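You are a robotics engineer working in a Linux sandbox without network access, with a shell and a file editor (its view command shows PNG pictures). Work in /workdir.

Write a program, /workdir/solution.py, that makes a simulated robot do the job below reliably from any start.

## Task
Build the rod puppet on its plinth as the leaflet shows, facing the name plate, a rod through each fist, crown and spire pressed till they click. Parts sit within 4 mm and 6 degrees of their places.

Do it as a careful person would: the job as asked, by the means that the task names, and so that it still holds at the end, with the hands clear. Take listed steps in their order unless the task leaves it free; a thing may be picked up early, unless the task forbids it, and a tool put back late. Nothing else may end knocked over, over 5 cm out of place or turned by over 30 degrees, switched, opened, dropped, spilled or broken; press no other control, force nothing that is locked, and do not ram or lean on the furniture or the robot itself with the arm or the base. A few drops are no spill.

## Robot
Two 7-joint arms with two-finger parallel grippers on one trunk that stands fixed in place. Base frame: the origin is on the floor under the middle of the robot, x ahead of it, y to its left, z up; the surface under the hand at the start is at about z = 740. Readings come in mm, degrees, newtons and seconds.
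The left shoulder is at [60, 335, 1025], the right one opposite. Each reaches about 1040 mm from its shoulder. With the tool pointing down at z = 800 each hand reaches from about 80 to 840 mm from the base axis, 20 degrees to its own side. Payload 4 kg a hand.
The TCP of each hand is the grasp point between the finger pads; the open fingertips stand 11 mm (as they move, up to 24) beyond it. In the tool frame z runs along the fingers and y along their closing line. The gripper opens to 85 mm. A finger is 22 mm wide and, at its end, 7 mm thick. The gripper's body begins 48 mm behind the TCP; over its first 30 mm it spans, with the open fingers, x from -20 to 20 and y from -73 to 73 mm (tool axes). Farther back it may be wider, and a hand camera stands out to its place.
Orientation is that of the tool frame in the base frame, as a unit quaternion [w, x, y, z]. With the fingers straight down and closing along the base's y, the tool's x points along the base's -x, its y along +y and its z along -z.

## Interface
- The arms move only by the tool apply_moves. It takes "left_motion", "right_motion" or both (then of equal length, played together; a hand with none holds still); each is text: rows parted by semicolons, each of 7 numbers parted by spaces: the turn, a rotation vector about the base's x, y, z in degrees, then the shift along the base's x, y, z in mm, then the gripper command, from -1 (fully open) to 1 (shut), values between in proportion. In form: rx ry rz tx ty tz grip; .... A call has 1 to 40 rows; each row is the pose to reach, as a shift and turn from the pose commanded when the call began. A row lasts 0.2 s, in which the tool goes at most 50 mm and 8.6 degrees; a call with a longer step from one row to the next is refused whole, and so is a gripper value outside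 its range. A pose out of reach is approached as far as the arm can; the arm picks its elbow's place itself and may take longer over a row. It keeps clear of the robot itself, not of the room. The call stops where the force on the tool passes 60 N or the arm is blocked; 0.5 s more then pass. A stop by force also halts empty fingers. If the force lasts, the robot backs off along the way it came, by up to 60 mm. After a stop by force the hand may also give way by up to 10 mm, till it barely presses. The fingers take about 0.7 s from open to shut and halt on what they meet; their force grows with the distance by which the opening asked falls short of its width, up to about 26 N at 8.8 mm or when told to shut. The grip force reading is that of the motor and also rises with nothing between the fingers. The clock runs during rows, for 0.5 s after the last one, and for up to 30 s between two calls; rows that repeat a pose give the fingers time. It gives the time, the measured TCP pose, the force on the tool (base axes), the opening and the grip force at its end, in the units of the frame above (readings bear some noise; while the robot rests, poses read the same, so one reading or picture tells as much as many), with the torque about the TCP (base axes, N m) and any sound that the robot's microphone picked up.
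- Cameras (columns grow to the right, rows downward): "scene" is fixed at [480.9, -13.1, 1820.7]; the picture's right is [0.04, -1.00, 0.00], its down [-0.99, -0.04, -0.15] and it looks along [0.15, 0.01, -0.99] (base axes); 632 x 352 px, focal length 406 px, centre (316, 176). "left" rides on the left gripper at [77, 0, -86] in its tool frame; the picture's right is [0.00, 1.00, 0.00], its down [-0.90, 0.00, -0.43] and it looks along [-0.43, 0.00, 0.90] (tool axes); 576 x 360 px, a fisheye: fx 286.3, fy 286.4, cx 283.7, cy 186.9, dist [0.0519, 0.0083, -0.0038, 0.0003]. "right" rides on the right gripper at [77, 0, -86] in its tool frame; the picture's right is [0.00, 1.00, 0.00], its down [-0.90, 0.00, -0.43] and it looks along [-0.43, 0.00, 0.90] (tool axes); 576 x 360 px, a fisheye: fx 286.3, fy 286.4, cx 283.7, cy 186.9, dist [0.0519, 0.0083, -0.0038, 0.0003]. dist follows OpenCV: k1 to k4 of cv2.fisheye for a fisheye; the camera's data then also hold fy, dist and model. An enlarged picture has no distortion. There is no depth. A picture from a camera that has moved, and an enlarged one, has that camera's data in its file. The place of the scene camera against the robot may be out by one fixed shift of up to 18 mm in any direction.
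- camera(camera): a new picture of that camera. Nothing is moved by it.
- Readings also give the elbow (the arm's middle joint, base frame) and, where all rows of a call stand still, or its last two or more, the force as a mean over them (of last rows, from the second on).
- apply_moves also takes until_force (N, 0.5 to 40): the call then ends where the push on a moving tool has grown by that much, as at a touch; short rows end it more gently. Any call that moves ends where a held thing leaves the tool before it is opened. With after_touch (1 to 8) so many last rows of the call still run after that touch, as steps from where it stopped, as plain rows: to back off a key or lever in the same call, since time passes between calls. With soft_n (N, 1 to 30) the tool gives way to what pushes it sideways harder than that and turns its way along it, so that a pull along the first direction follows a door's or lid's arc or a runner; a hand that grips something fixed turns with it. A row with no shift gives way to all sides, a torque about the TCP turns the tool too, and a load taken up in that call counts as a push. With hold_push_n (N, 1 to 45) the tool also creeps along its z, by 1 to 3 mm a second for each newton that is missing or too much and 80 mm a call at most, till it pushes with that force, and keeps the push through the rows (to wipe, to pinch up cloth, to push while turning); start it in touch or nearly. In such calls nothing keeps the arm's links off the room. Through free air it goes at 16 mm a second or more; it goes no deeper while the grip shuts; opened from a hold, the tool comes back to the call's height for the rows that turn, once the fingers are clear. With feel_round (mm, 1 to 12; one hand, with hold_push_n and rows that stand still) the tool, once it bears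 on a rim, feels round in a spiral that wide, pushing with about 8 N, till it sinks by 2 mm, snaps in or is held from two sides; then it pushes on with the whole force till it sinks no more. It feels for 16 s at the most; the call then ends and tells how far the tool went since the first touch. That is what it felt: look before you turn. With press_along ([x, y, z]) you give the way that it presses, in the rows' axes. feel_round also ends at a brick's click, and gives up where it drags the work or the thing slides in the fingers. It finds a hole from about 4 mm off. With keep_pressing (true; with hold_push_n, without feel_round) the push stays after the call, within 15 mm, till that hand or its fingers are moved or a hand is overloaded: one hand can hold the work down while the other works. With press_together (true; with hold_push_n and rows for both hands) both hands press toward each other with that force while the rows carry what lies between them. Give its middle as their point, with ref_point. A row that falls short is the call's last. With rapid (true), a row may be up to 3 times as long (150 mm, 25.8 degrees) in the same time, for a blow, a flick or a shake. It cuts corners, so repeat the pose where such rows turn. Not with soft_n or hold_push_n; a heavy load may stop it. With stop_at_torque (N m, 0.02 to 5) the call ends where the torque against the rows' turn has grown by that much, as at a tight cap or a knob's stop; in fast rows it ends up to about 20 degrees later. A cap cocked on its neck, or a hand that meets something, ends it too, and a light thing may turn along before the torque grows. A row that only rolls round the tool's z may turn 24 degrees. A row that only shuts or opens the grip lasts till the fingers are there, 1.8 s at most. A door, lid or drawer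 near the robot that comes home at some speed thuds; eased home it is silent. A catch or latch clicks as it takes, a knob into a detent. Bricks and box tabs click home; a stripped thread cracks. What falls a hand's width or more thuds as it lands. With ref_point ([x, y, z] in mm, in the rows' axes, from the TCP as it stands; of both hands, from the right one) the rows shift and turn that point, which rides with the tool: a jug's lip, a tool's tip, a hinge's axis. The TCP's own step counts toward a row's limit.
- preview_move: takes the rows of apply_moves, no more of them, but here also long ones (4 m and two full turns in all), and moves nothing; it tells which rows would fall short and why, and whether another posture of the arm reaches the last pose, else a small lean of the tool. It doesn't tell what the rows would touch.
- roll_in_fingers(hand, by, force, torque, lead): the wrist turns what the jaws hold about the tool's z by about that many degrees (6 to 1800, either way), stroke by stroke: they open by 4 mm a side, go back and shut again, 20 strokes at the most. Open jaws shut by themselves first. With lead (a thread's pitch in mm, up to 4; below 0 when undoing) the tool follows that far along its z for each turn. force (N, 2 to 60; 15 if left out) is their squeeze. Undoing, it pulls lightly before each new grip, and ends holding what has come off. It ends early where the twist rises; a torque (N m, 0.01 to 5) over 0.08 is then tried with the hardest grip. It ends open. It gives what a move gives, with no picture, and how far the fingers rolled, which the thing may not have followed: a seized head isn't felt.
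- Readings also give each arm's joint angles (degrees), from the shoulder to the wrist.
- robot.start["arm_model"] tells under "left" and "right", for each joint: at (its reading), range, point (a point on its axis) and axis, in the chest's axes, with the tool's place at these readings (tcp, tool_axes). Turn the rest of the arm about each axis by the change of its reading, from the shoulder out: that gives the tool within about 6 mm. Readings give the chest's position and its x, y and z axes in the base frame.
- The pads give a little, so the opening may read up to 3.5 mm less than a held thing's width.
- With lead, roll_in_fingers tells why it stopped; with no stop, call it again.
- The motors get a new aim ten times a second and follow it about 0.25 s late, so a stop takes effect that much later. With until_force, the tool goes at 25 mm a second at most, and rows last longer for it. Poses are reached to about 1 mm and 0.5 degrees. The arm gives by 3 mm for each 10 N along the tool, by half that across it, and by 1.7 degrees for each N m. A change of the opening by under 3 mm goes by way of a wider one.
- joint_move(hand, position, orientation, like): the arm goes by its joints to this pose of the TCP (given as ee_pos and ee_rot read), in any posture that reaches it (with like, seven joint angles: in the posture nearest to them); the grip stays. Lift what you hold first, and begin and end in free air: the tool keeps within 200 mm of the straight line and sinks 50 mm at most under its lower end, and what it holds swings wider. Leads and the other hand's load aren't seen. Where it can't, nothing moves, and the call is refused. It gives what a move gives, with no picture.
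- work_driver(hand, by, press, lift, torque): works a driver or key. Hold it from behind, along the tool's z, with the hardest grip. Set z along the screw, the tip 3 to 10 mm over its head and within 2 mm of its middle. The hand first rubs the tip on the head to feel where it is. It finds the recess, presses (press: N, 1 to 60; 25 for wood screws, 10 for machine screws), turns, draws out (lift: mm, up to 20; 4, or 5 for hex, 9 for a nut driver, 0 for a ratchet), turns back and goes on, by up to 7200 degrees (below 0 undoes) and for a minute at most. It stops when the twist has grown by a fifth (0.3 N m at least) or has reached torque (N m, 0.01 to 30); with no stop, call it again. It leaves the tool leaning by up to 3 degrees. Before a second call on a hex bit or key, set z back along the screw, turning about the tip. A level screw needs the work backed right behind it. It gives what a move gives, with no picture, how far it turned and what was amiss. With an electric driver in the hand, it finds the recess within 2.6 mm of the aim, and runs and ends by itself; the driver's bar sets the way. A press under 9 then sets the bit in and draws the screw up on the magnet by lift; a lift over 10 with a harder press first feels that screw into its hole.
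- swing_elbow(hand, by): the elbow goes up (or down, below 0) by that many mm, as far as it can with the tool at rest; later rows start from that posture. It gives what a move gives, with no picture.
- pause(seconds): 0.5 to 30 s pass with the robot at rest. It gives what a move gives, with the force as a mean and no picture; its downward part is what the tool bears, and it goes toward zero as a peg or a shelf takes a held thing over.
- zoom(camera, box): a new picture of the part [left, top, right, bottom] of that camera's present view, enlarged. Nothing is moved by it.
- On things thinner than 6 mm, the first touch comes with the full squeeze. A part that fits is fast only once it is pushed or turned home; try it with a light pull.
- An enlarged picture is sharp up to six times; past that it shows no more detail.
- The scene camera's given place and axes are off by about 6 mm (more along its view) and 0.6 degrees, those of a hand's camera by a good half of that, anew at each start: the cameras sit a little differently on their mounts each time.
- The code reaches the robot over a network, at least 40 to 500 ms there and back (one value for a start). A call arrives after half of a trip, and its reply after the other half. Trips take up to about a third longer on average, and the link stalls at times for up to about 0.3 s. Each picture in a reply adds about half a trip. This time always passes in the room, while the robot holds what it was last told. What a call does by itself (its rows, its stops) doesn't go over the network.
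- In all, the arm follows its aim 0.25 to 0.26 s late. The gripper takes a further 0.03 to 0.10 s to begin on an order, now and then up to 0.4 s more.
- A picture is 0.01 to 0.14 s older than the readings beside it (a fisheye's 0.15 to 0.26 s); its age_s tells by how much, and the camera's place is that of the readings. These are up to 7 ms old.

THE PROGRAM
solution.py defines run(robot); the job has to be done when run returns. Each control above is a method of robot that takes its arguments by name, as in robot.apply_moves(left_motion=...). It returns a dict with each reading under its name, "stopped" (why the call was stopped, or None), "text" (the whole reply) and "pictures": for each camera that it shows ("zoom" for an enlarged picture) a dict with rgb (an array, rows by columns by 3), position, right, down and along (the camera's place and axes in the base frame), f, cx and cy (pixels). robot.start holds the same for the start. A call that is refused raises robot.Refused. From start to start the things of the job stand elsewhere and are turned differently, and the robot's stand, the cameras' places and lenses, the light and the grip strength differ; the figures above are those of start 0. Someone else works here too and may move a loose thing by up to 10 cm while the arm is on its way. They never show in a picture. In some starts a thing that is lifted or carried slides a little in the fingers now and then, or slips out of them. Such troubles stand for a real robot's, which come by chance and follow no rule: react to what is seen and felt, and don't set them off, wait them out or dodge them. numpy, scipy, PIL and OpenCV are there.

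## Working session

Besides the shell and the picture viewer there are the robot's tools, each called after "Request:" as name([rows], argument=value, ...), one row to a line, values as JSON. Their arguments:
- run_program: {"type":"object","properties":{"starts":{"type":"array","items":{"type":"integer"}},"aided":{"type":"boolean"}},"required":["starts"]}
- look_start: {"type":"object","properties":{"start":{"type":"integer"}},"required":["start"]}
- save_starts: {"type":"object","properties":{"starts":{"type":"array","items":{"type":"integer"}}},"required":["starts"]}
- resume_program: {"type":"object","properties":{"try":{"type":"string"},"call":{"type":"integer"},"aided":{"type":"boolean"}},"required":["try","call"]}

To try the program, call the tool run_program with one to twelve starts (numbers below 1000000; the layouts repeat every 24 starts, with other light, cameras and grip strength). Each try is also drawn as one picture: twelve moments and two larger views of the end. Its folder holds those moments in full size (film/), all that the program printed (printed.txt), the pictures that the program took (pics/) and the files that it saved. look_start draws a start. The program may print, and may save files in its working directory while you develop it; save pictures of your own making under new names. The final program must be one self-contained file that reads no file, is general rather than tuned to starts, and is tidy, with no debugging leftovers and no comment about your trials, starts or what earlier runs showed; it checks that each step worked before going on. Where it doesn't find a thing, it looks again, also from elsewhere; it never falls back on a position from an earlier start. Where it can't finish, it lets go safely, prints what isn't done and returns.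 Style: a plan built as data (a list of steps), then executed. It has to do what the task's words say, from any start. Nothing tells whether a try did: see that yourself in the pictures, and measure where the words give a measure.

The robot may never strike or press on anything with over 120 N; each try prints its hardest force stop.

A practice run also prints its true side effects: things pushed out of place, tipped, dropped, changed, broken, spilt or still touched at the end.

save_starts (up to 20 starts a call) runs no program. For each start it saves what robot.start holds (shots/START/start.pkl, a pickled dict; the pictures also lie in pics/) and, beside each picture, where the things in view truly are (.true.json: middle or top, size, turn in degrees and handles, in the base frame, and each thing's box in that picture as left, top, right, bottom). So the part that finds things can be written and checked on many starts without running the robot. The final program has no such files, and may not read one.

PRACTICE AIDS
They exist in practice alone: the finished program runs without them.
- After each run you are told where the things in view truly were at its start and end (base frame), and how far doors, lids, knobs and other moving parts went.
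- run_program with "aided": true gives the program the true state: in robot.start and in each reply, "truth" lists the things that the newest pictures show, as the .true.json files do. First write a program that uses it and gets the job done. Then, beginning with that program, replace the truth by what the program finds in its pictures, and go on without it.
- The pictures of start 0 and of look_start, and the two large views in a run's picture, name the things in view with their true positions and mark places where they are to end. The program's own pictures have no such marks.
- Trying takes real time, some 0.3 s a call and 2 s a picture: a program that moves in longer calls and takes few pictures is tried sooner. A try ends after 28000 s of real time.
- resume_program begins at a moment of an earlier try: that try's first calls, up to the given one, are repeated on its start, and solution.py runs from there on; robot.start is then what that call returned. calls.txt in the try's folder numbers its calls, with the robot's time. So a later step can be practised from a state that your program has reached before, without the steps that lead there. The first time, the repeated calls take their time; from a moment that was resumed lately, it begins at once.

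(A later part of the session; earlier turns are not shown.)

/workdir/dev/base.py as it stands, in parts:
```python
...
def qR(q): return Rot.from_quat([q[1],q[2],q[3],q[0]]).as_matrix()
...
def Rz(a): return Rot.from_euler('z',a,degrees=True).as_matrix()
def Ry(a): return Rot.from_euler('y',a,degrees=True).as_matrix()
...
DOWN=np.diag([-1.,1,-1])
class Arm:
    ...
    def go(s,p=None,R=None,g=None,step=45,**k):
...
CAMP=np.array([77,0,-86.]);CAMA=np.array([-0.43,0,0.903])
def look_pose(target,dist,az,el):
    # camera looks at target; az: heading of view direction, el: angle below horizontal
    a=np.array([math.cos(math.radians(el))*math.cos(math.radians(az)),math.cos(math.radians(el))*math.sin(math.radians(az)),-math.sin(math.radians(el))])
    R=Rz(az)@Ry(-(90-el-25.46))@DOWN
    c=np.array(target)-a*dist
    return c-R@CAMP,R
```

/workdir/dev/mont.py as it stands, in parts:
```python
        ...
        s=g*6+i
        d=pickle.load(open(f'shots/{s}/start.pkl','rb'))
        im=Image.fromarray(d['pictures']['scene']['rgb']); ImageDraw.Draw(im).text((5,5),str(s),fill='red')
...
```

View /workdir/runs/004_start0/pics/003_right.png

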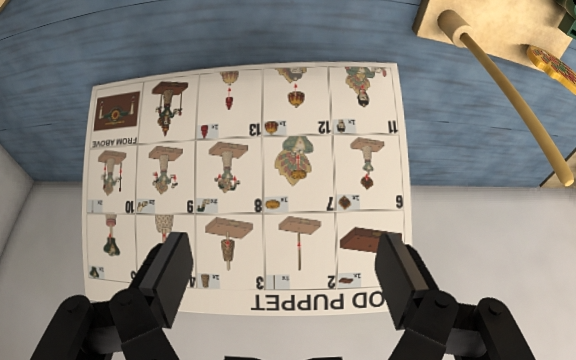

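View /workdir/runs/004_start0/film.png

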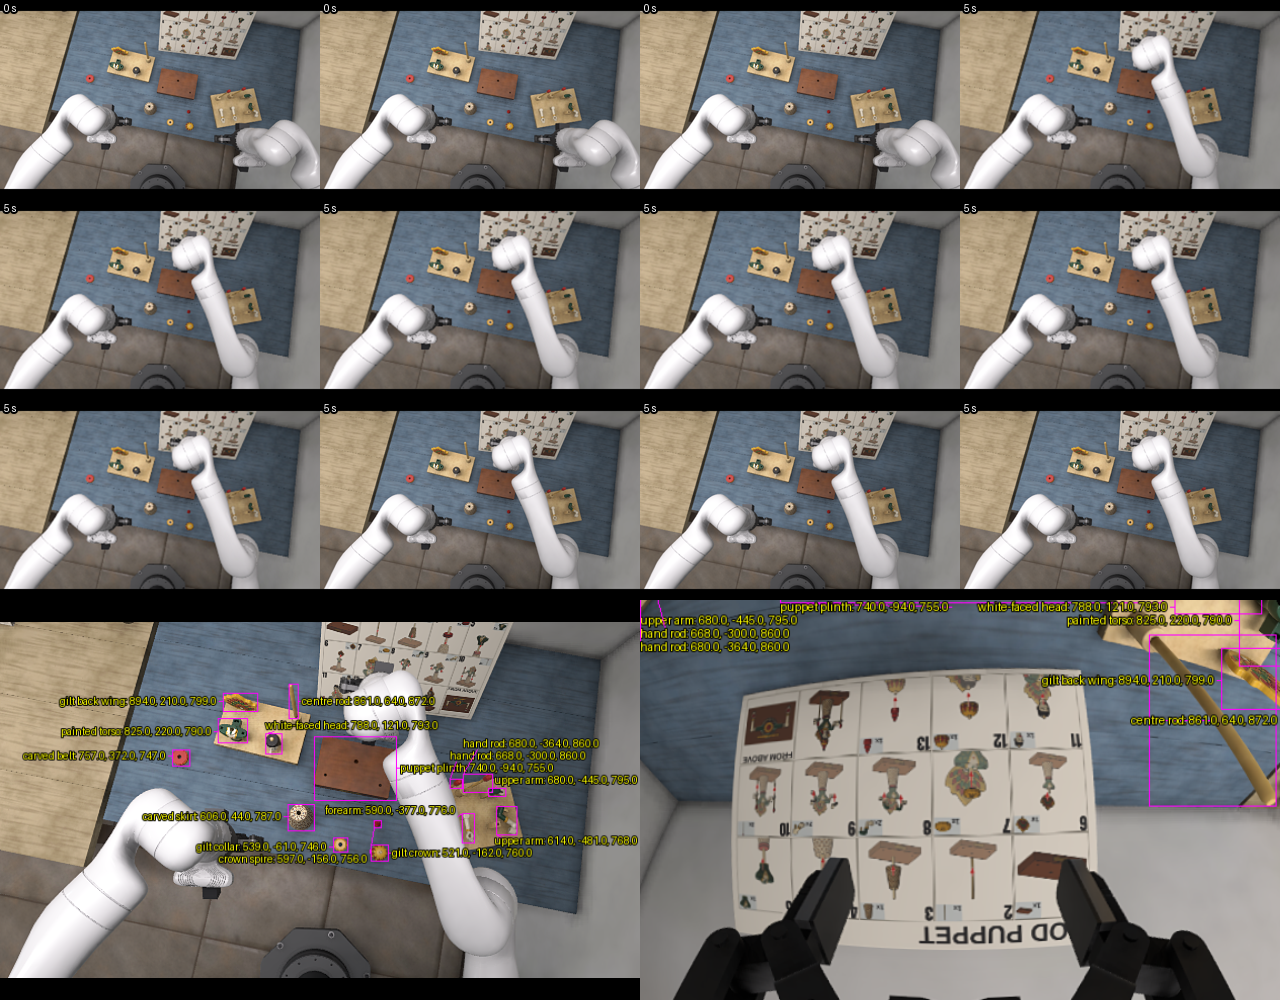

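```bash
cd /workdir; cat dev/base.py > solution.py; cat >> solution.py <<'E'
def run(robot):
    L=Arm(robot,'left');R=Arm(robot,'right')
    p,Rm=look_pose([1000,-140,870],330,-9,35)
    R.go([500,-300,1150]);r=R.go(p,Rm)
    cx=[368,300,232,167,112]
    def z(name,box):
        r=robot.zoom(camera='right',box=box); Image.fromarray(r['pictures']['zoom']['rgb'][::-1,::-1]).save(name+'.png')
    for i,(x,y) in enumerate([(368,172),(300,172),(230,174),(165,176),(110,177),(364,98),(297,98),(230,101),(167,106),(115,112)]):
        z('p%d'%(i+6),[x-42,y-42,x+42,y+42])
    p,Rm=look_pose([1040,-140,990],380,-9,25)
    R.go(p,Rm); robot.camera(camera='right')
    z('top1',[270,110,450,270]);z('top2',[100,110,290,270])
E
```

```text
(no output)
```

Request:
run_program(starts=[0])

```text
start 0: the program ran to its end; ended at 14 s after 16 calls; force stops 0; side effects: none; picture: runs/005_start0/film.png
truly, at the start (base frame, mm): puppet plinth middle [740.0, -94.0, 755.0], turned -99.0 degrees; centre rod middle [861.0, 64.0, 872.0], turned -102.0 degrees; carved skirt middle [606.0, 44.0, 787.0], turned 106.0 degrees; carved belt middle [757.0, 372.0, 747.0], turned 163.0 degrees; painted torso middle [825.0, 220.0, 790.0], turned -102.0 degrees; gilt back wing middle [894.0, 210.0, 799.0], turned -102.0 degrees; gilt collar middle [539.0, -61.0, 746.0], turned -123.0 degrees; white-faced head middle [788.0, 121.0, 793.0], turned -102.0 degrees; upper arm middle [680.0, -445.0, 795.0], turned -79.0 degrees; forearm middle [578.0, -318.0, 776.0], turned -79.0 degrees; hand rod middle [668.0, -300.0, 860.0], turned -79.0 degrees; upper arm middle [614.0, -481.0, 768.0], turned 160.0 degrees; forearm middle [590.0, -377.0, 776.0], turned -78.0 degrees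; hand rod middle [680.0, -364.0, 860.0], turned -79.0 degrees; gilt crown middle [521.0, -162.0, 760.0], turned 137.0 degrees; crown spire middle [597.0, -156.0, 756.0], turned 161.0 degrees
truly, at the end (base frame, mm): puppet plinth middle [740.0, -94.0, 755.0], turned -99.0 degrees; centre rod middle [861.0, 64.0, 872.0], turned -102.0 degrees; carved skirt middle [606.0, 44.0, 787.0], turned 106.0 degrees; carved belt middle [757.0, 372.0, 747.0], turned 163.0 degrees; painted torso middle [825.0, 220.0, 790.0], turned -102.0 degrees; gilt back wing middle [894.0, 210.0, 799.0], turned -102.0 degrees; gilt collar middle [539.0, -61.0, 746.0], turned -123.0 degrees; white-faced head middle [788.0, 121.0, 793.0], turned -102.0 degrees; upper arm middle [680.0, -445.0, 795.0], turned -79.0 degrees; forearm middle [578.0, -318.0, 776.0], turned -79.0 degrees; hand rod middle [668.0, -300.0, 860.0], turned -79.0 degrees; upper arm middle [614.0, -481.0, 768.0], turned 160.0 degrees; forearm middle [590.0, -377.0, 776.0], turned -78.0 degrees; hand rod middle [680.0, -364.0, 860.0], turned -79.0 degrees; gilt crown middle [521.0, -162.0, 760.0], turned 137.0 degrees; crown spire middle [597.0, -156.0, 756.0], turned 161.0 degrees
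```

```bash
cd /workdir; ls runs/005_start0; cat > dev/tile.py <<'E'
import sys
from PIL import Image,ImageDraw
def tile(files,out,cols=3,w=None,rot=False):
    ims=[Image.open(f).convert('RGB') if isinstance(f,str) else Image.fromarray(f) for f in files]
    if rot: ims=[i.rotate(180) for i in ims]
    if w: ims=[i.resize((w,int(i.height*w/i.width)),Image.LANCZOS) for i in ims]
    W=max(i.width for i in ims);H=max(i.height for i in ims)
    M=Image.new('RGB',(W*cols,H*((len(ims)+cols-1)//cols)))
    for k,i in enumerate(ims):
        if isinstance(files[k],str): ImageDraw.Draw(i).text((3,3),files[k].split('/')[-1][:-4],fill=(255,0,255))
        M.paste(i,((k%cols)*W,(k//cols)*H))
    M.save(out)
if __name__=='__main__':
    a=sys.argv
    tile(a[4:],a[1],abs(int(a[2])),int(a[3]) or None,int(a[2])<0)
E
d=$(dirname $(find runs/005_start0 -name p6.png)); python3 dev/tile.py dev/t.png 3 480 $d/p{6,7,8,9,10,11}.png;  python3 dev/tile.py dev/t2.png 3 480 $d/p{12,13,14,15}.png $d/top{1,2}.png
```

```text
calls.txt
film
film.png
p10.png
p11.png
p12.png
p13.png
p14.png
p15.png
p6.png
p7.png
p8.png
p9.png
pics
printed.txt
solution.py
top1.png
top2.png
```

View /workdir/dev/t.png

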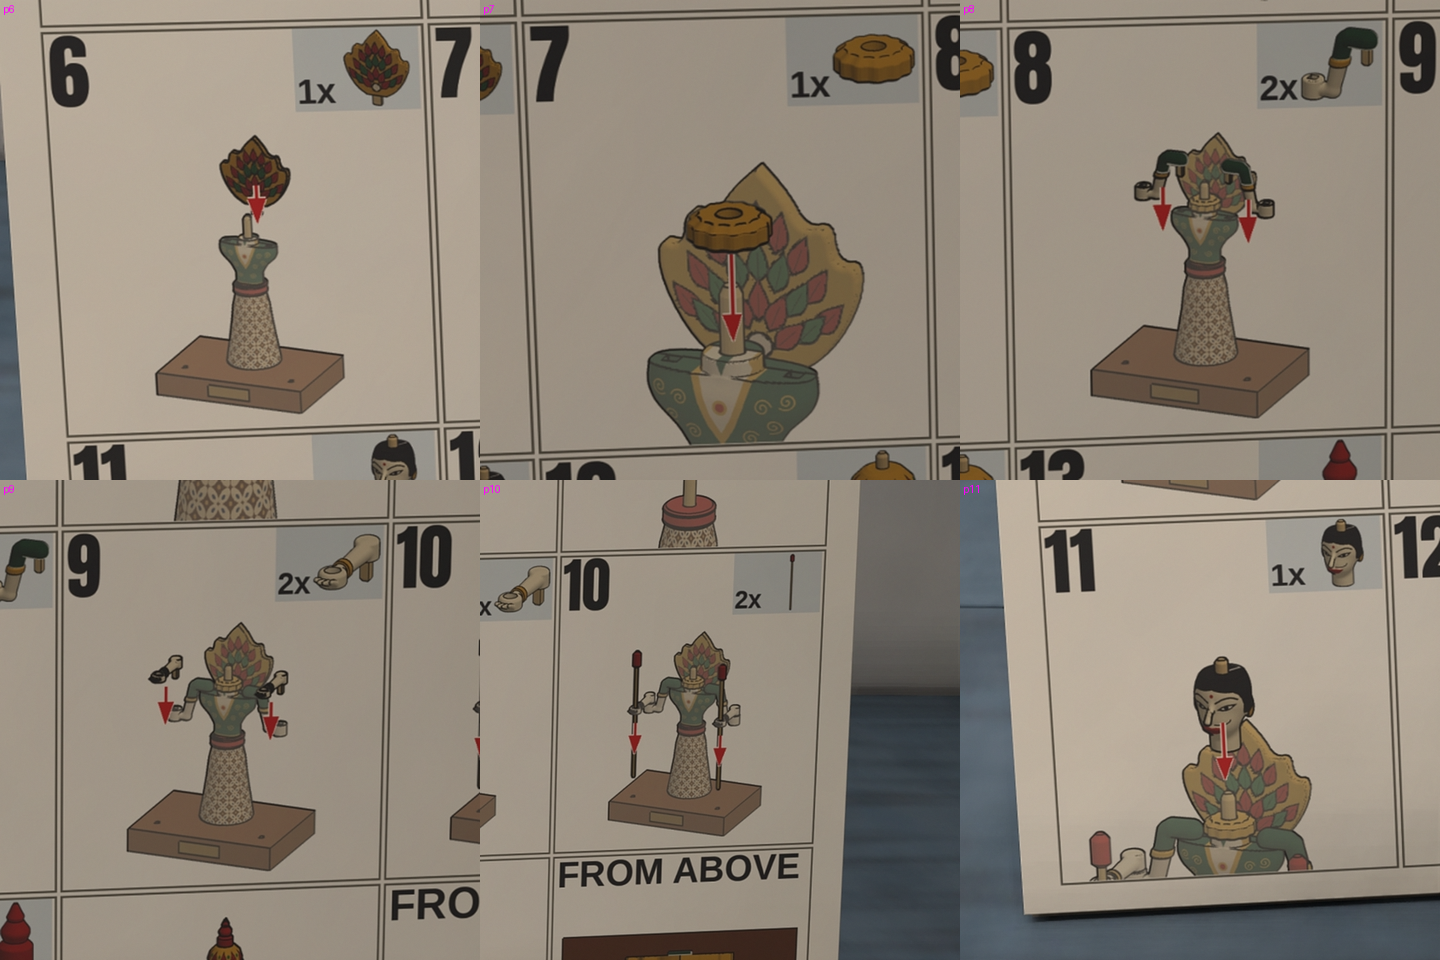

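View /workdir/dev/t2.png

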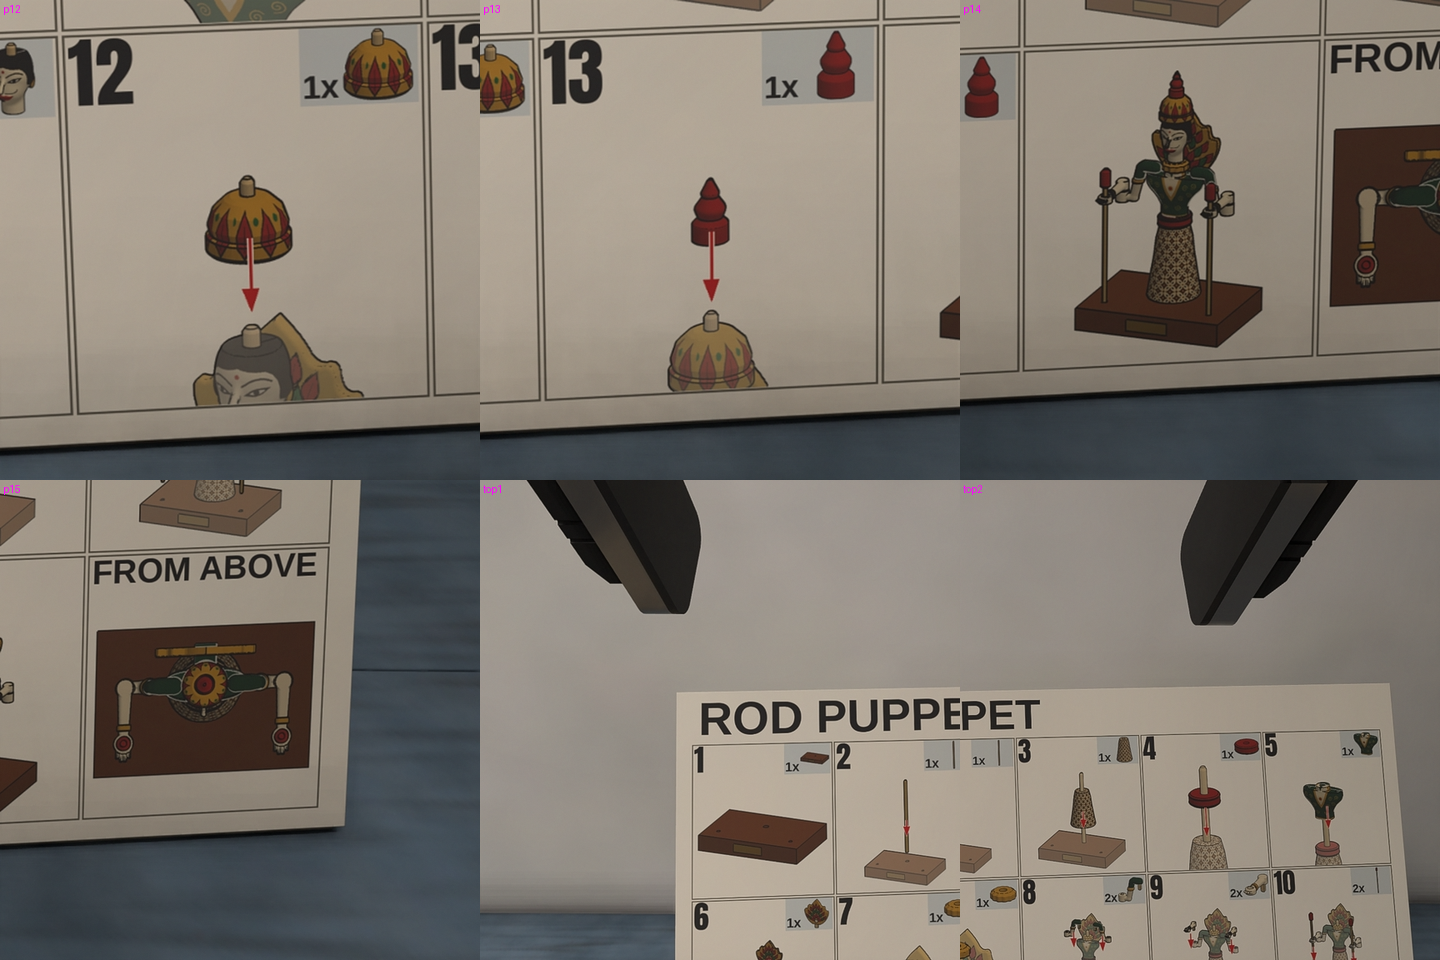

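```bash
cd /workdir
cat >> dev/base.py <<'E'
def fish(cam,P):
    d=np.array(P,float)-cam['position'];x,y,z=d@cam['right'],d@cam['down'],d@cam['along']
    r=math.hypot(x,y);t=math.atan2(r,z);k=cam['dist'];td=t*(1+k[0]*t**2+k[1]*t**4+k[2]*t**6+k[3]*t**8)
    return cam['cx']+cam['f']*td*x/max(r,1e-9),cam['cy']+cam['fy']*td*y/max(r,1e-9)
def camnow(robot,A):
    c=dict(robot.start['pictures'][A.side]);R0=qR(robot.start[A.side+'_ee_rot']);p0=np.array(robot.start[A.side+'_ee_pos'])
    R=qR(A.last[A.side+'_ee_rot']);p=np.array(A.last[A.side+'_ee_pos']);M=R@R0.T
    c['position']=p+M@(c['position']-p0)
    for k in('right','down','along'):c[k]=M@c[k]
    return c
def snap(robot,A,P,size,name):
    c=camnow(robot,A);u,v=fish(c,P);h=max(48,size/2/np.linalg.norm(np.array(P)-c['position'])*286)
    r=robot.zoom(camera=A.side,box=[int(max(0,u-h)),int(max(0,v-h)),int(min(576,u+h)),int(min(360,v+h))])
    z=r['pictures']['zoom'];z['truth']=r.get('truth');z['state']={k:r[k] for k in r if k.endswith(('ee_pos','ee_rot','width'))} or {k:A.last[k] for k in A.last if k.endswith(('ee_pos','ee_rot','width'))}
    pickle.dump(z,open(name+'.pkl','wb'));Image.fromarray(z['rgb'][::-1,::-1]).save(name+'.png');return r
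def look2(target,dist,az,el,off=12):
    p,R=look_pose(target,dist,az,el+0);c=p+R@CAMP
    R=Rz(az)@Ry(-(90-el-25.46+off))@DOWN
    return c-R@CAMP,R
def truth(r,name): 
    t=r['truth'];t=t['things'] if isinstance(t,dict) else t
    return [x for x in t if x['name']==name]
E
cat dev/base.py > solution.py; cat >> solution.py <<'E'
def run(robot):
    L=Arm(robot,'left');R=Arm(robot,'right');S=robot.start
    def c(n,i=0): return np.array(truth(S,n)[i]['centre'])
    def v(A,P,d,az,el,size,name):
        p,Rm=look2(P,d,az,el);A.go(p,Rm);robot.pause(seconds=0.5);r=snap(robot,A,P,size,name);print(name,np.round(p),r.keys() if name=='ua_top' else '')
    R.go([450,-300,1150])
    ua=sorted(truth(S,'upper arm'),key=lambda t:t['centre'][0]);u=np.array(ua[0]['centre'])
    fa=sorted(truth(S,'forearm'),key=lambda t:t['centre'][1]);f=np.array(fa[0]['centre'])
    v(R,u,260,-7,89,90,'ua_top')
    snap(robot,R,f,95,'fa_top')
    snap(robot,R,[670,-320,770],260,'rtray_top')
    v(R,u,220,-7,55,85,'ua_55')
    snap(robot,R,f,95,'fa_55')
    v(R,u,240,-7,15,85,'ua_15')
    snap(robot,R,f,70,'fa_15')
    snap(robot,R,c('hand rod')+[0,0,85],60,'hr_top')
    snap(robot,R,c('hand rod')+[0,0,-85],60,'hr_bot')
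    R.go(R.p+[0,0,250])
    v(R,f,240,50,35,85,'fa_side')
    snap(robot,R,u,85,'ua_side')
    R.go(R.p+[0,0,200])
    v(R,c('gilt crown'),200,0,20,55,'crown')
    snap(robot,R,c('crown spire'),55,'spire')
    snap(robot,R,c('puppet plinth'),240,'plinth')
    R.go(R.p+[0,0,200])
    v(R,c('puppet plinth'),280,0,89,240,'plinth_top')
    snap(robot,R,c('puppet plinth')+[14,-4,15],60,'plinth_hole')
    R.go([450,-350,1150],DOWN)
    L.go([500,200,1150])
    v(L,c('painted torso'),280,-8,89,100,'torso_top')
    snap(robot,L,c('white-faced head'),90,'head_top')
    snap(robot,L,c('gilt back wing'),120,'wing_top')
    snap(robot,L,[820,230,770],280,'ltray_top')
    v(L,c('painted torso'),220,-8,20,90,'torso_20')
    snap(robot,L,c('white-faced head'),85,'head_20')
    snap(robot,L,c('gilt back wing'),120,'wing_20')
    snap(robot,L,c('centre rod')+[0,0,-90],70,'cr_bot')
    L.go(L.p+[0,0,200])
    v(L,c('painted torso')+[30,0,0],240,-80,35,160,'torso_side')
    L.go(L.p+[0,0,200])
    v(L,c('gilt collar'),180,0,35,50,'collar')
    L.go(L.p+[0,0,200])
    v(L,c('carved skirt'),220,-30,50,110,'skirt')
    snap(robot,L,c('carved belt'),60,'belt')
E
```

```text
(no output)
```

Request:
run_program(starts=[2], aided=true)

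```text
start 2: the program ran to its end; ended at 79 s after 59 calls; force stops 0; side effects: none; picture: runs/006_start2/film.png
truly, at the start (base frame, mm): puppet plinth middle [712.0, -63.0, 755.0], turned -108.0 degrees; centre rod middle [864.0, 149.0, 872.0], turned -98.0 degrees; carved skirt middle [549.0, 151.0, 787.0], turned -64.0 degrees; carved belt middle [629.0, 78.0, 747.0], turned 94.0 degrees; painted torso middle [814.0, 302.0, 790.0], turned -98.0 degrees; gilt back wing middle [884.0, 298.0, 799.0], turned -98.0 degrees; gilt collar middle [679.0, 393.0, 746.0], turned 24.0 degrees; white-faced head middle [786.0, 200.0, 793.0], turned -98.0 degrees; upper arm middle [691.0, -384.0, 795.0], turned -97.0 degrees; forearm middle [636.0, -231.0, 776.0], turned -97.0 degrees; hand rod middle [727.0, -242.0, 860.0], turned -97.0 degrees; upper arm middle [612.0, -373.0, 795.0], turned -97.0 degrees; forearm middle [629.0, -290.0, 776.0], turned -97.0 degrees; hand rod middle [719.0, -307.0, 860.0], turned -97.0 degrees; gilt crown middle [551.0, -154.0, 760.0], turned 132.0 degrees; crown spire middle [481.0, -245.0, 756.0], turned -55.0 degrees
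truly, at the end (base frame, mm): puppet plinth middle [712.0, -63.0, 755.0], turned -108.0 degrees; centre rod middle [864.0, 149.0, 872.0], turned -98.0 degrees; carved skirt middle [549.0, 151.0, 787.0], turned -64.0 degrees; carved belt middle [629.0, 78.0, 747.0], turned 94.0 degrees; painted torso middle [814.0, 302.0, 790.0], turned -98.0 degrees; gilt back wing middle [884.0, 298.0, 799.0], turned -98.0 degrees; gilt collar middle [679.0, 393.0, 746.0], turned 24.0 degrees; white-faced head middle [786.0, 200.0, 793.0], turned -98.0 degrees; upper arm middle [691.0, -384.0, 795.0], turned -97.0 degrees; forearm middle [636.0, -231.0, 776.0], turned -97.0 degrees; hand rod middle [727.0, -242.0, 860.0], turned -97.0 degrees; upper arm middle [612.0, -373.0, 795.0], turned -97.0 degrees; forearm middle [629.0, -290.0, 776.0], turned -97.0 degrees; hand rod middle [719.0, -307.0, 860.0], turned -97.0 degrees; gilt crown middle [551.0, -154.0, 760.0], turned 132.0 degrees; crown spire middle [481.0, -245.0, 756.0], turned -55.0 degrees
xt', '5.48 times; it has an f, cx and cy of its own', 'truth', 'pictures'])
ua_55 [ 589. -370.  923.] 
stopped time_s: 12.6
left_ee_pos: [507.3, 194.5, 1016.5]
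left_ee_rot: [0.0, 0.0, 1.0, 0.0]
left_force: [-0.1, 0.5, -0.2]
left_wrist_torque: [-0.03, 0.02, 0.01]
left_width: 85.3
left_grip_force: 0.0
left_joint angles: [-13.3, 31.2, -50.0, 81.5, 23.9, 78.3, 142.6]
left_elbow: [265.2, 386.8, 1387.9]
right_ee_pos: [537.1, -362.2, 910.3]
right_ee_rot: [0.378, 0.048, 0.924, -0.034]
right_force: [-0.6, -0.2, -0.2]
right_wrist_torque: [0.02, 0.01, -0.01]
right_width: 85.4
right_grip_force: 0.0
right_joint angles: [-48.4, 39.4, -68.3, 136.3, 121.5, 48.3, 64.0]
right_elbow: [228.2, -532.6, 1354.0]
right hand out of reach, approached as far as the arm can: row 5 (row 5: joint 4 at its end (1 is at the shoulder); short by 13.0 mm and 5.0 degrees)
right joints allow a turn about the tool's z of: [270.0, -170.0]
the right upper arm leant on something, up to 67 N
chest position: [0.0, 0.1, 1024.8]
chest axes: [[1.0, 0.0, 0.0], [0.0, 1.0, 0.0], [0.0, 0.0, 1.0]]
hardest press of base, trunk or arm so far: 63 N
stops so far: 1
stopped in row 5 (right hand): the arm was blocked (upper arm on something outside); the commanded pose is now the measured one
ua_15 [ 493. -358.  884.] 
stopped time_s: 19.5
left_ee_pos: [507.1, 194.2, 1016.6]
left_ee_rot: [0.0, 0.0, 1.0, 0.0]
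left_force: [0.9, -0.7, 0.9]
left_wrist_torque: [0.03, -0.02, -0.01]
left_width: 85.3
left_grip_force: 0.0
left_joint angles: [-13.3, 31.2, -50.0, 81.5, 23.9, 78.3, 142.6]
left_elbow: [265.2, 386.8, 1387.9]
right_ee_pos: [539.9, -363.0, 1142.9]
right_ee_rot: [0.376, 0.006, 0.926, -0.042]
right_force: [0.3, -0.5, 0.1]
right_wrist_torque: [0.01, 0.02, 0.0]
right_width: 85.4
right_grip_force: 0.2
right_joint angles: [-84.2, 25.7, -110.5, 108.6, 59.1, 50.1, 132.0]
right_elbow: [63.6, -508.9, 1409.0]
right joints allow a turn about the tool's z of: [360.0, -50.0]
the right upper arm leant on something, up to 68 N
chest position: [0.0, 0.1, 1024.8]
chest axes: [[1.0, 0.0, 0.0], [0.0, 1.0, 0.0], [0.0, 0.0, 1.0]]
hardest press of base, trunk or arm so far: 64 N
stops so far: 2
stopped in row 3 (right hand): the arm was blocked (upper arm on something outside); the commanded pose is now the measured one
fa_side [ 576. -353.  900.] 
crown [ 477. -154.  845.] 
plinth_top [764. -63. 934.] 
torso_top [865. 295. 969.] 
torso_20 [722. 315. 882.] 
torso_side [830. 383. 914.] 
collar [646. 393. 836.] 
skirt [519. 168. 913.]
```

```bash
cd /workdir; d=runs/006_start2; python3 dev/tile.py dev/t.png 3 480 $d/{ua_top,fa_top,rtray_top,ua_55,fa_55,ua_15}.png;  python3 dev/tile.py dev/t2.png 3 480 $d/{fa_15,hr_top,hr_bot,fa_side,ua_side,crown}.png; head -c 600 $d/printed.txt
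```

```text
ua_top [ 664. -379.  954.] dict_keys(['stopped', 'text', '5.48 times; it has an f, cx and cy of its own', 'truth', 'pictures'])
ua_55 [ 589. -370.  923.] 
stopped time_s: 12.6
left_ee_pos: [507.3, 194.5, 1016.5]
left_ee_rot: [0.0, 0.0, 1.0, 0.0]
left_force: [-0.1, 0.5, -0.2]
left_wrist_torque: [-0.03, 0.02, 0.01]
left_width: 85.3
left_grip_force: 0.0
left_joint angles: [-13.3, 31.2, -50.0, 81.5, 23.9, 78.3, 142.6]
left_elbow: [265.2, 386.8, 1387.9]
right_ee_pos: [537.1, -362.2, 910.3]
right_ee_rot: [0.378, 0.048, 0.924, -0.034]
right_force: [-0.6, -0.2, -0.2]
right_wrist_torque: [0.02, 0.01, -
```

View /workdir/dev/t.png

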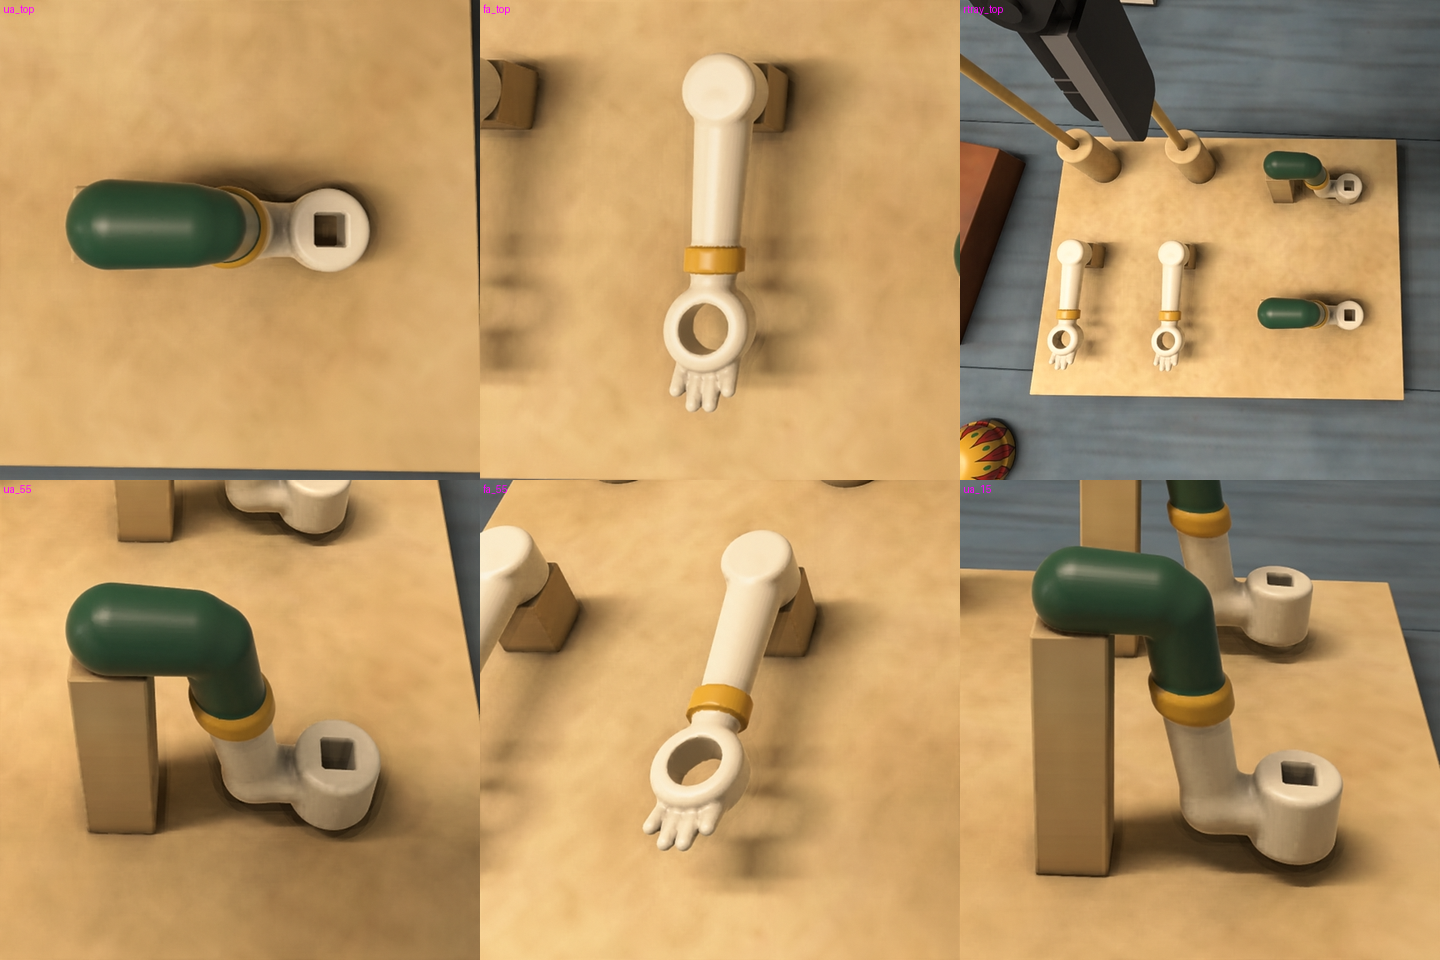

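View /workdir/dev/t2.png

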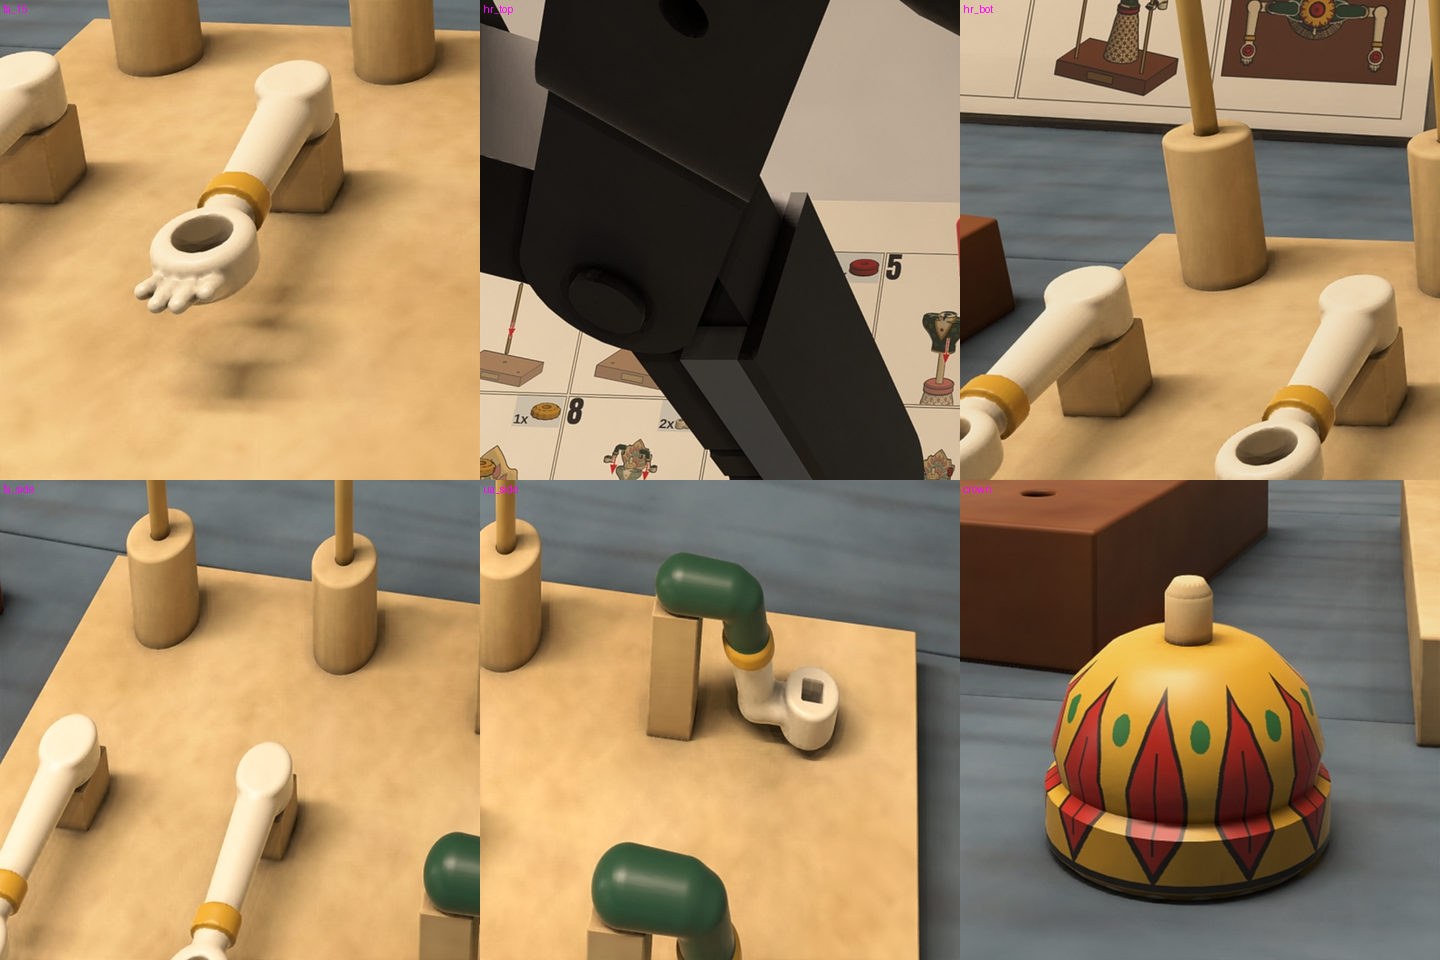

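```bash
cd /workdir; d=runs/006_start2; python3 dev/tile.py dev/t.png 3 480 $d/{spire,plinth,plinth_top,plinth_hole,torso_top,head_top,wing_top,ltray_top,torso_20}.png;  python3 dev/tile.py dev/t2.png 3 480 $d/{head_20,wing_20,cr_bot,torso_side,collar,skirt}.png
```

```text
(no output)
```

View /workdir/dev/t.png

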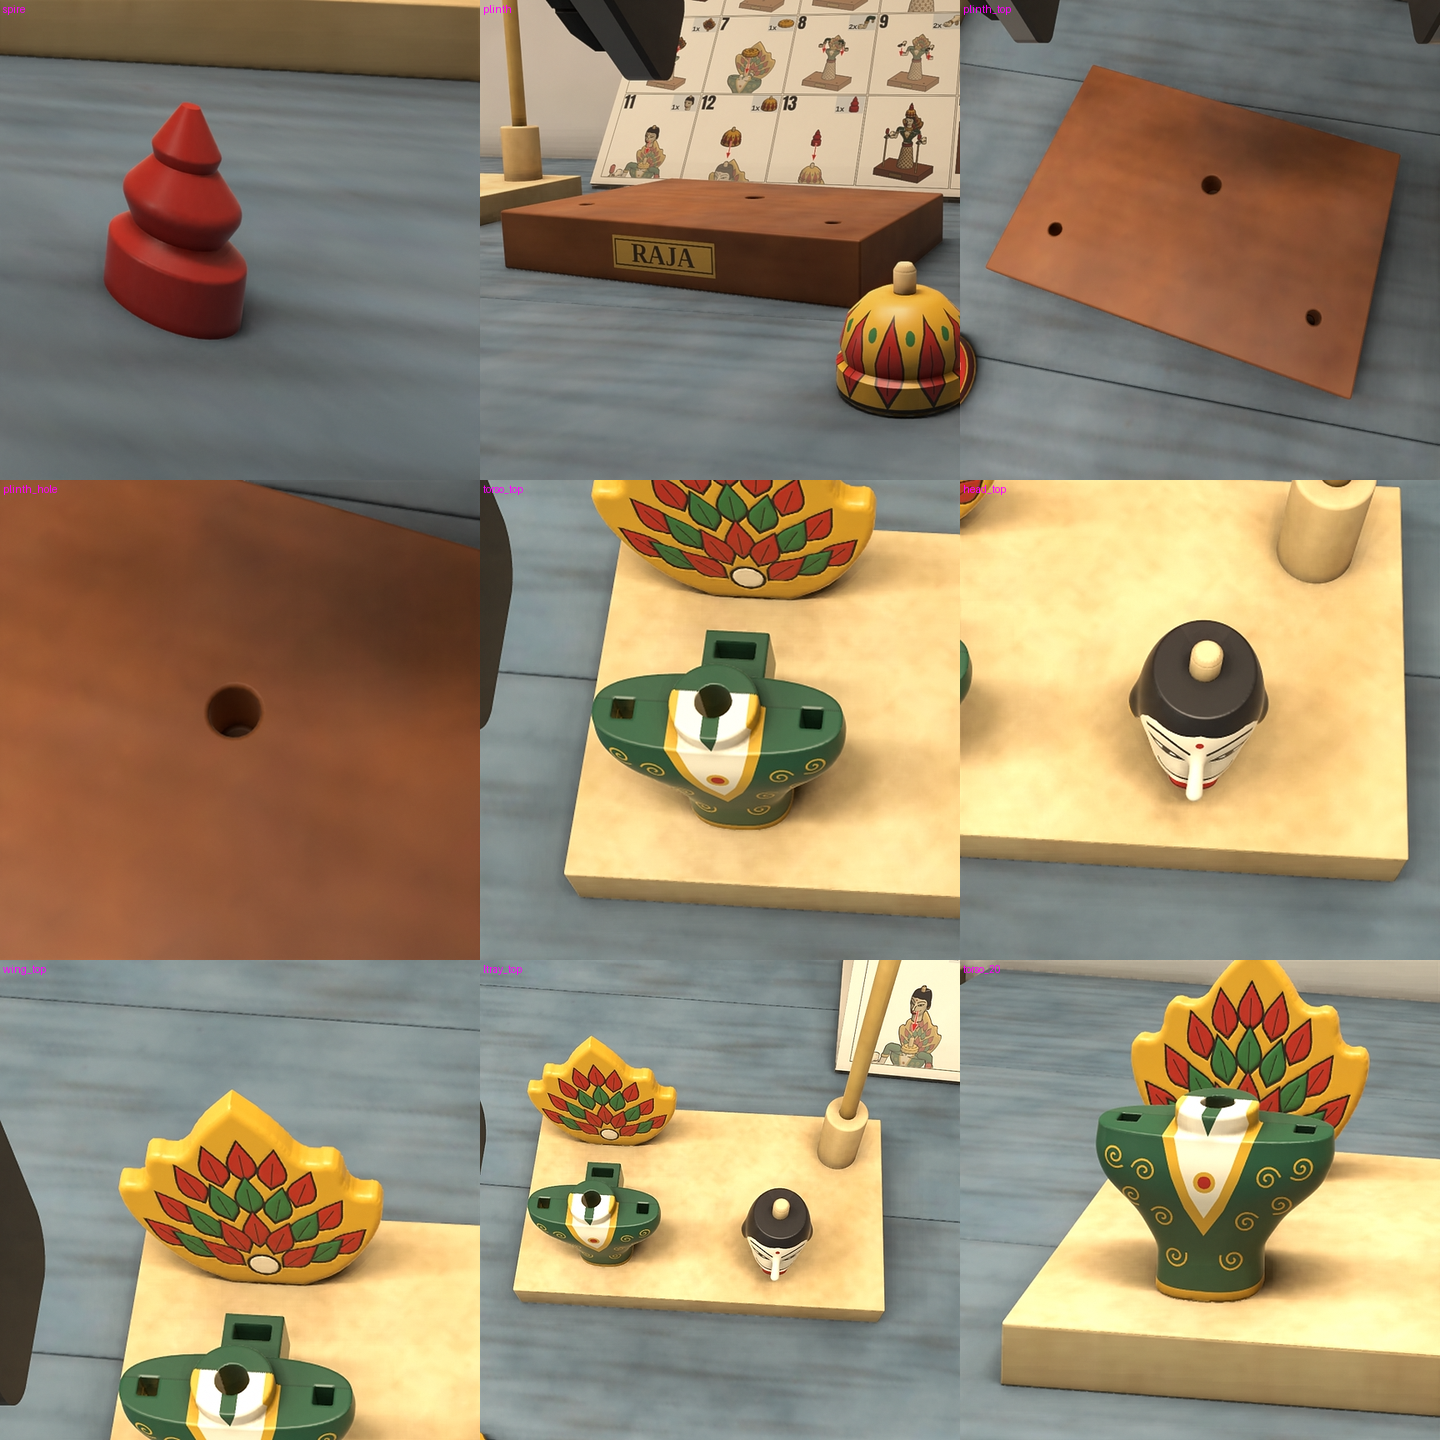

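View /workdir/dev/t2.png

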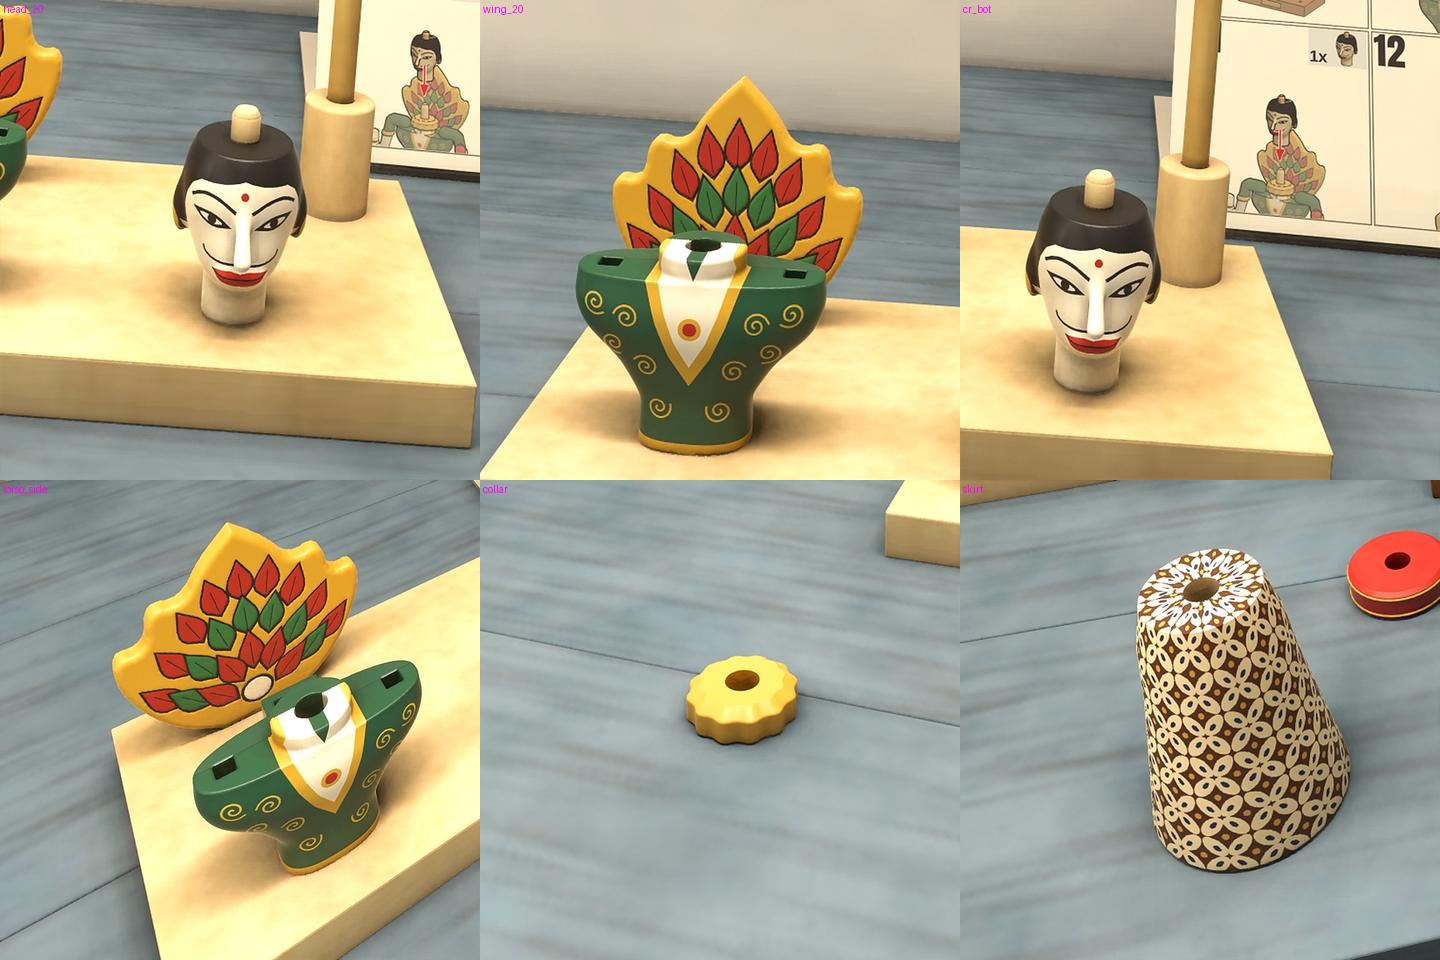

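```bash
cd /workdir
cat > dev/ortho.py <<'E'
import pickle,numpy as np,cv2,sys
sys.path.insert(0,'dev')
from tile import tile
def ortho(cam,z=740,res=4):
    xs=np.arange(1350,150,-res);ys=np.arange(700,-800,-res)
    X,Y=np.meshgrid(xs,ys,indexing='ij');P=np.stack([X,Y,0*X+z],-1)-cam['position']
    u=cam['cx']+cam['f']*(P@cam['right'])/(P@cam['along']);v=cam['cy']+cam['f']*(P@cam['down'])/(P@cam['along'])
    im=cv2.remap(cam['rgb'],u.astype('f4'),v.astype('f4'),cv2.INTER_LINEAR)
    for y in (-600,-500,0): im[::3,int((700-y)/res)]=(255,0,0)
    for x in (450,900): im[int((1350-x)/res),::3]=(255,0,0)
    return im
ims=[]
for s in range(24):
    d=pickle.load(open(f'shots/{s}/start.pkl','rb'));im=ortho(d['pictures']['scene'],res=5);cv2.putText(im,str(s),(3,18),0,0.6,(255,255,0),2);ims.append(im)
    print(s,d['right_elbow'],d['right_ee_pos'],d['left_ee_pos'],d['pictures']['left']['f'],d['pictures']['right']['f'],d['pictures']['left']['rgb'].shape,d['chest position'])
tile(ims,'dev/t.png',5)
E
python3 dev/ortho.py | head -8
```

```text
0 [240.8, -494.9, 1368.8] [467.7, -276.9, 1043.5] [517.4, 165.8, 1011.2] 286.3 286.3 (360, 576, 3) [-0.1, 0.0, 1024.8]
1 [225.2, -483.7, 1382.6] [465.3, -281.3, 1060.1] [496.7, 220.1, 1012.2] 286.3 286.3 (360, 576, 3) [-0.2, -0.1, 1024.7]
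2 [252.3, -503.5, 1357.1] [468.4, -276.0, 1028.0] [507.6, 194.3, 1016.3] 286.3 286.3 (360, 576, 3) [0.2, -0.0, 1024.7]
3 [229.5, -441.6, 1391.1] [481.5, -252.4, 1074.1] [442.6, 125.0, 1082.6] 286.3 286.3 (360, 576, 3) [0.0, -0.0, 1024.8]
4 [266.3, -384.0, 1386.4] [505.9, -198.7, 997.5] [498.6, 215.1, 1035.4] 286.3 286.3 (360, 576, 3) [-0.0, -0.1, 1024.8]
5 [270.0, -459.0, 1366.2] [489.1, -237.7, 999.0] [504.5, 202.6, 1047.9] 286.3 286.3 (360, 576, 3) [-0.1, -0.0, 1024.8]
6 [295.4, -462.7, 1348.7] [555.3, -290.9, 988.6] [512.2, 182.4, 995.1] 286.3 286.3 (360, 576, 3) [-0.2, 0.0, 1024.7]
7 [273.1, -449.6, 1368.4] [493.1, -228.6, 1001.2] [434.9, 149.9, 1058.0] 286.3 286.3 (360, 576, 3) [0.0, 0.1, 1024.8]
```

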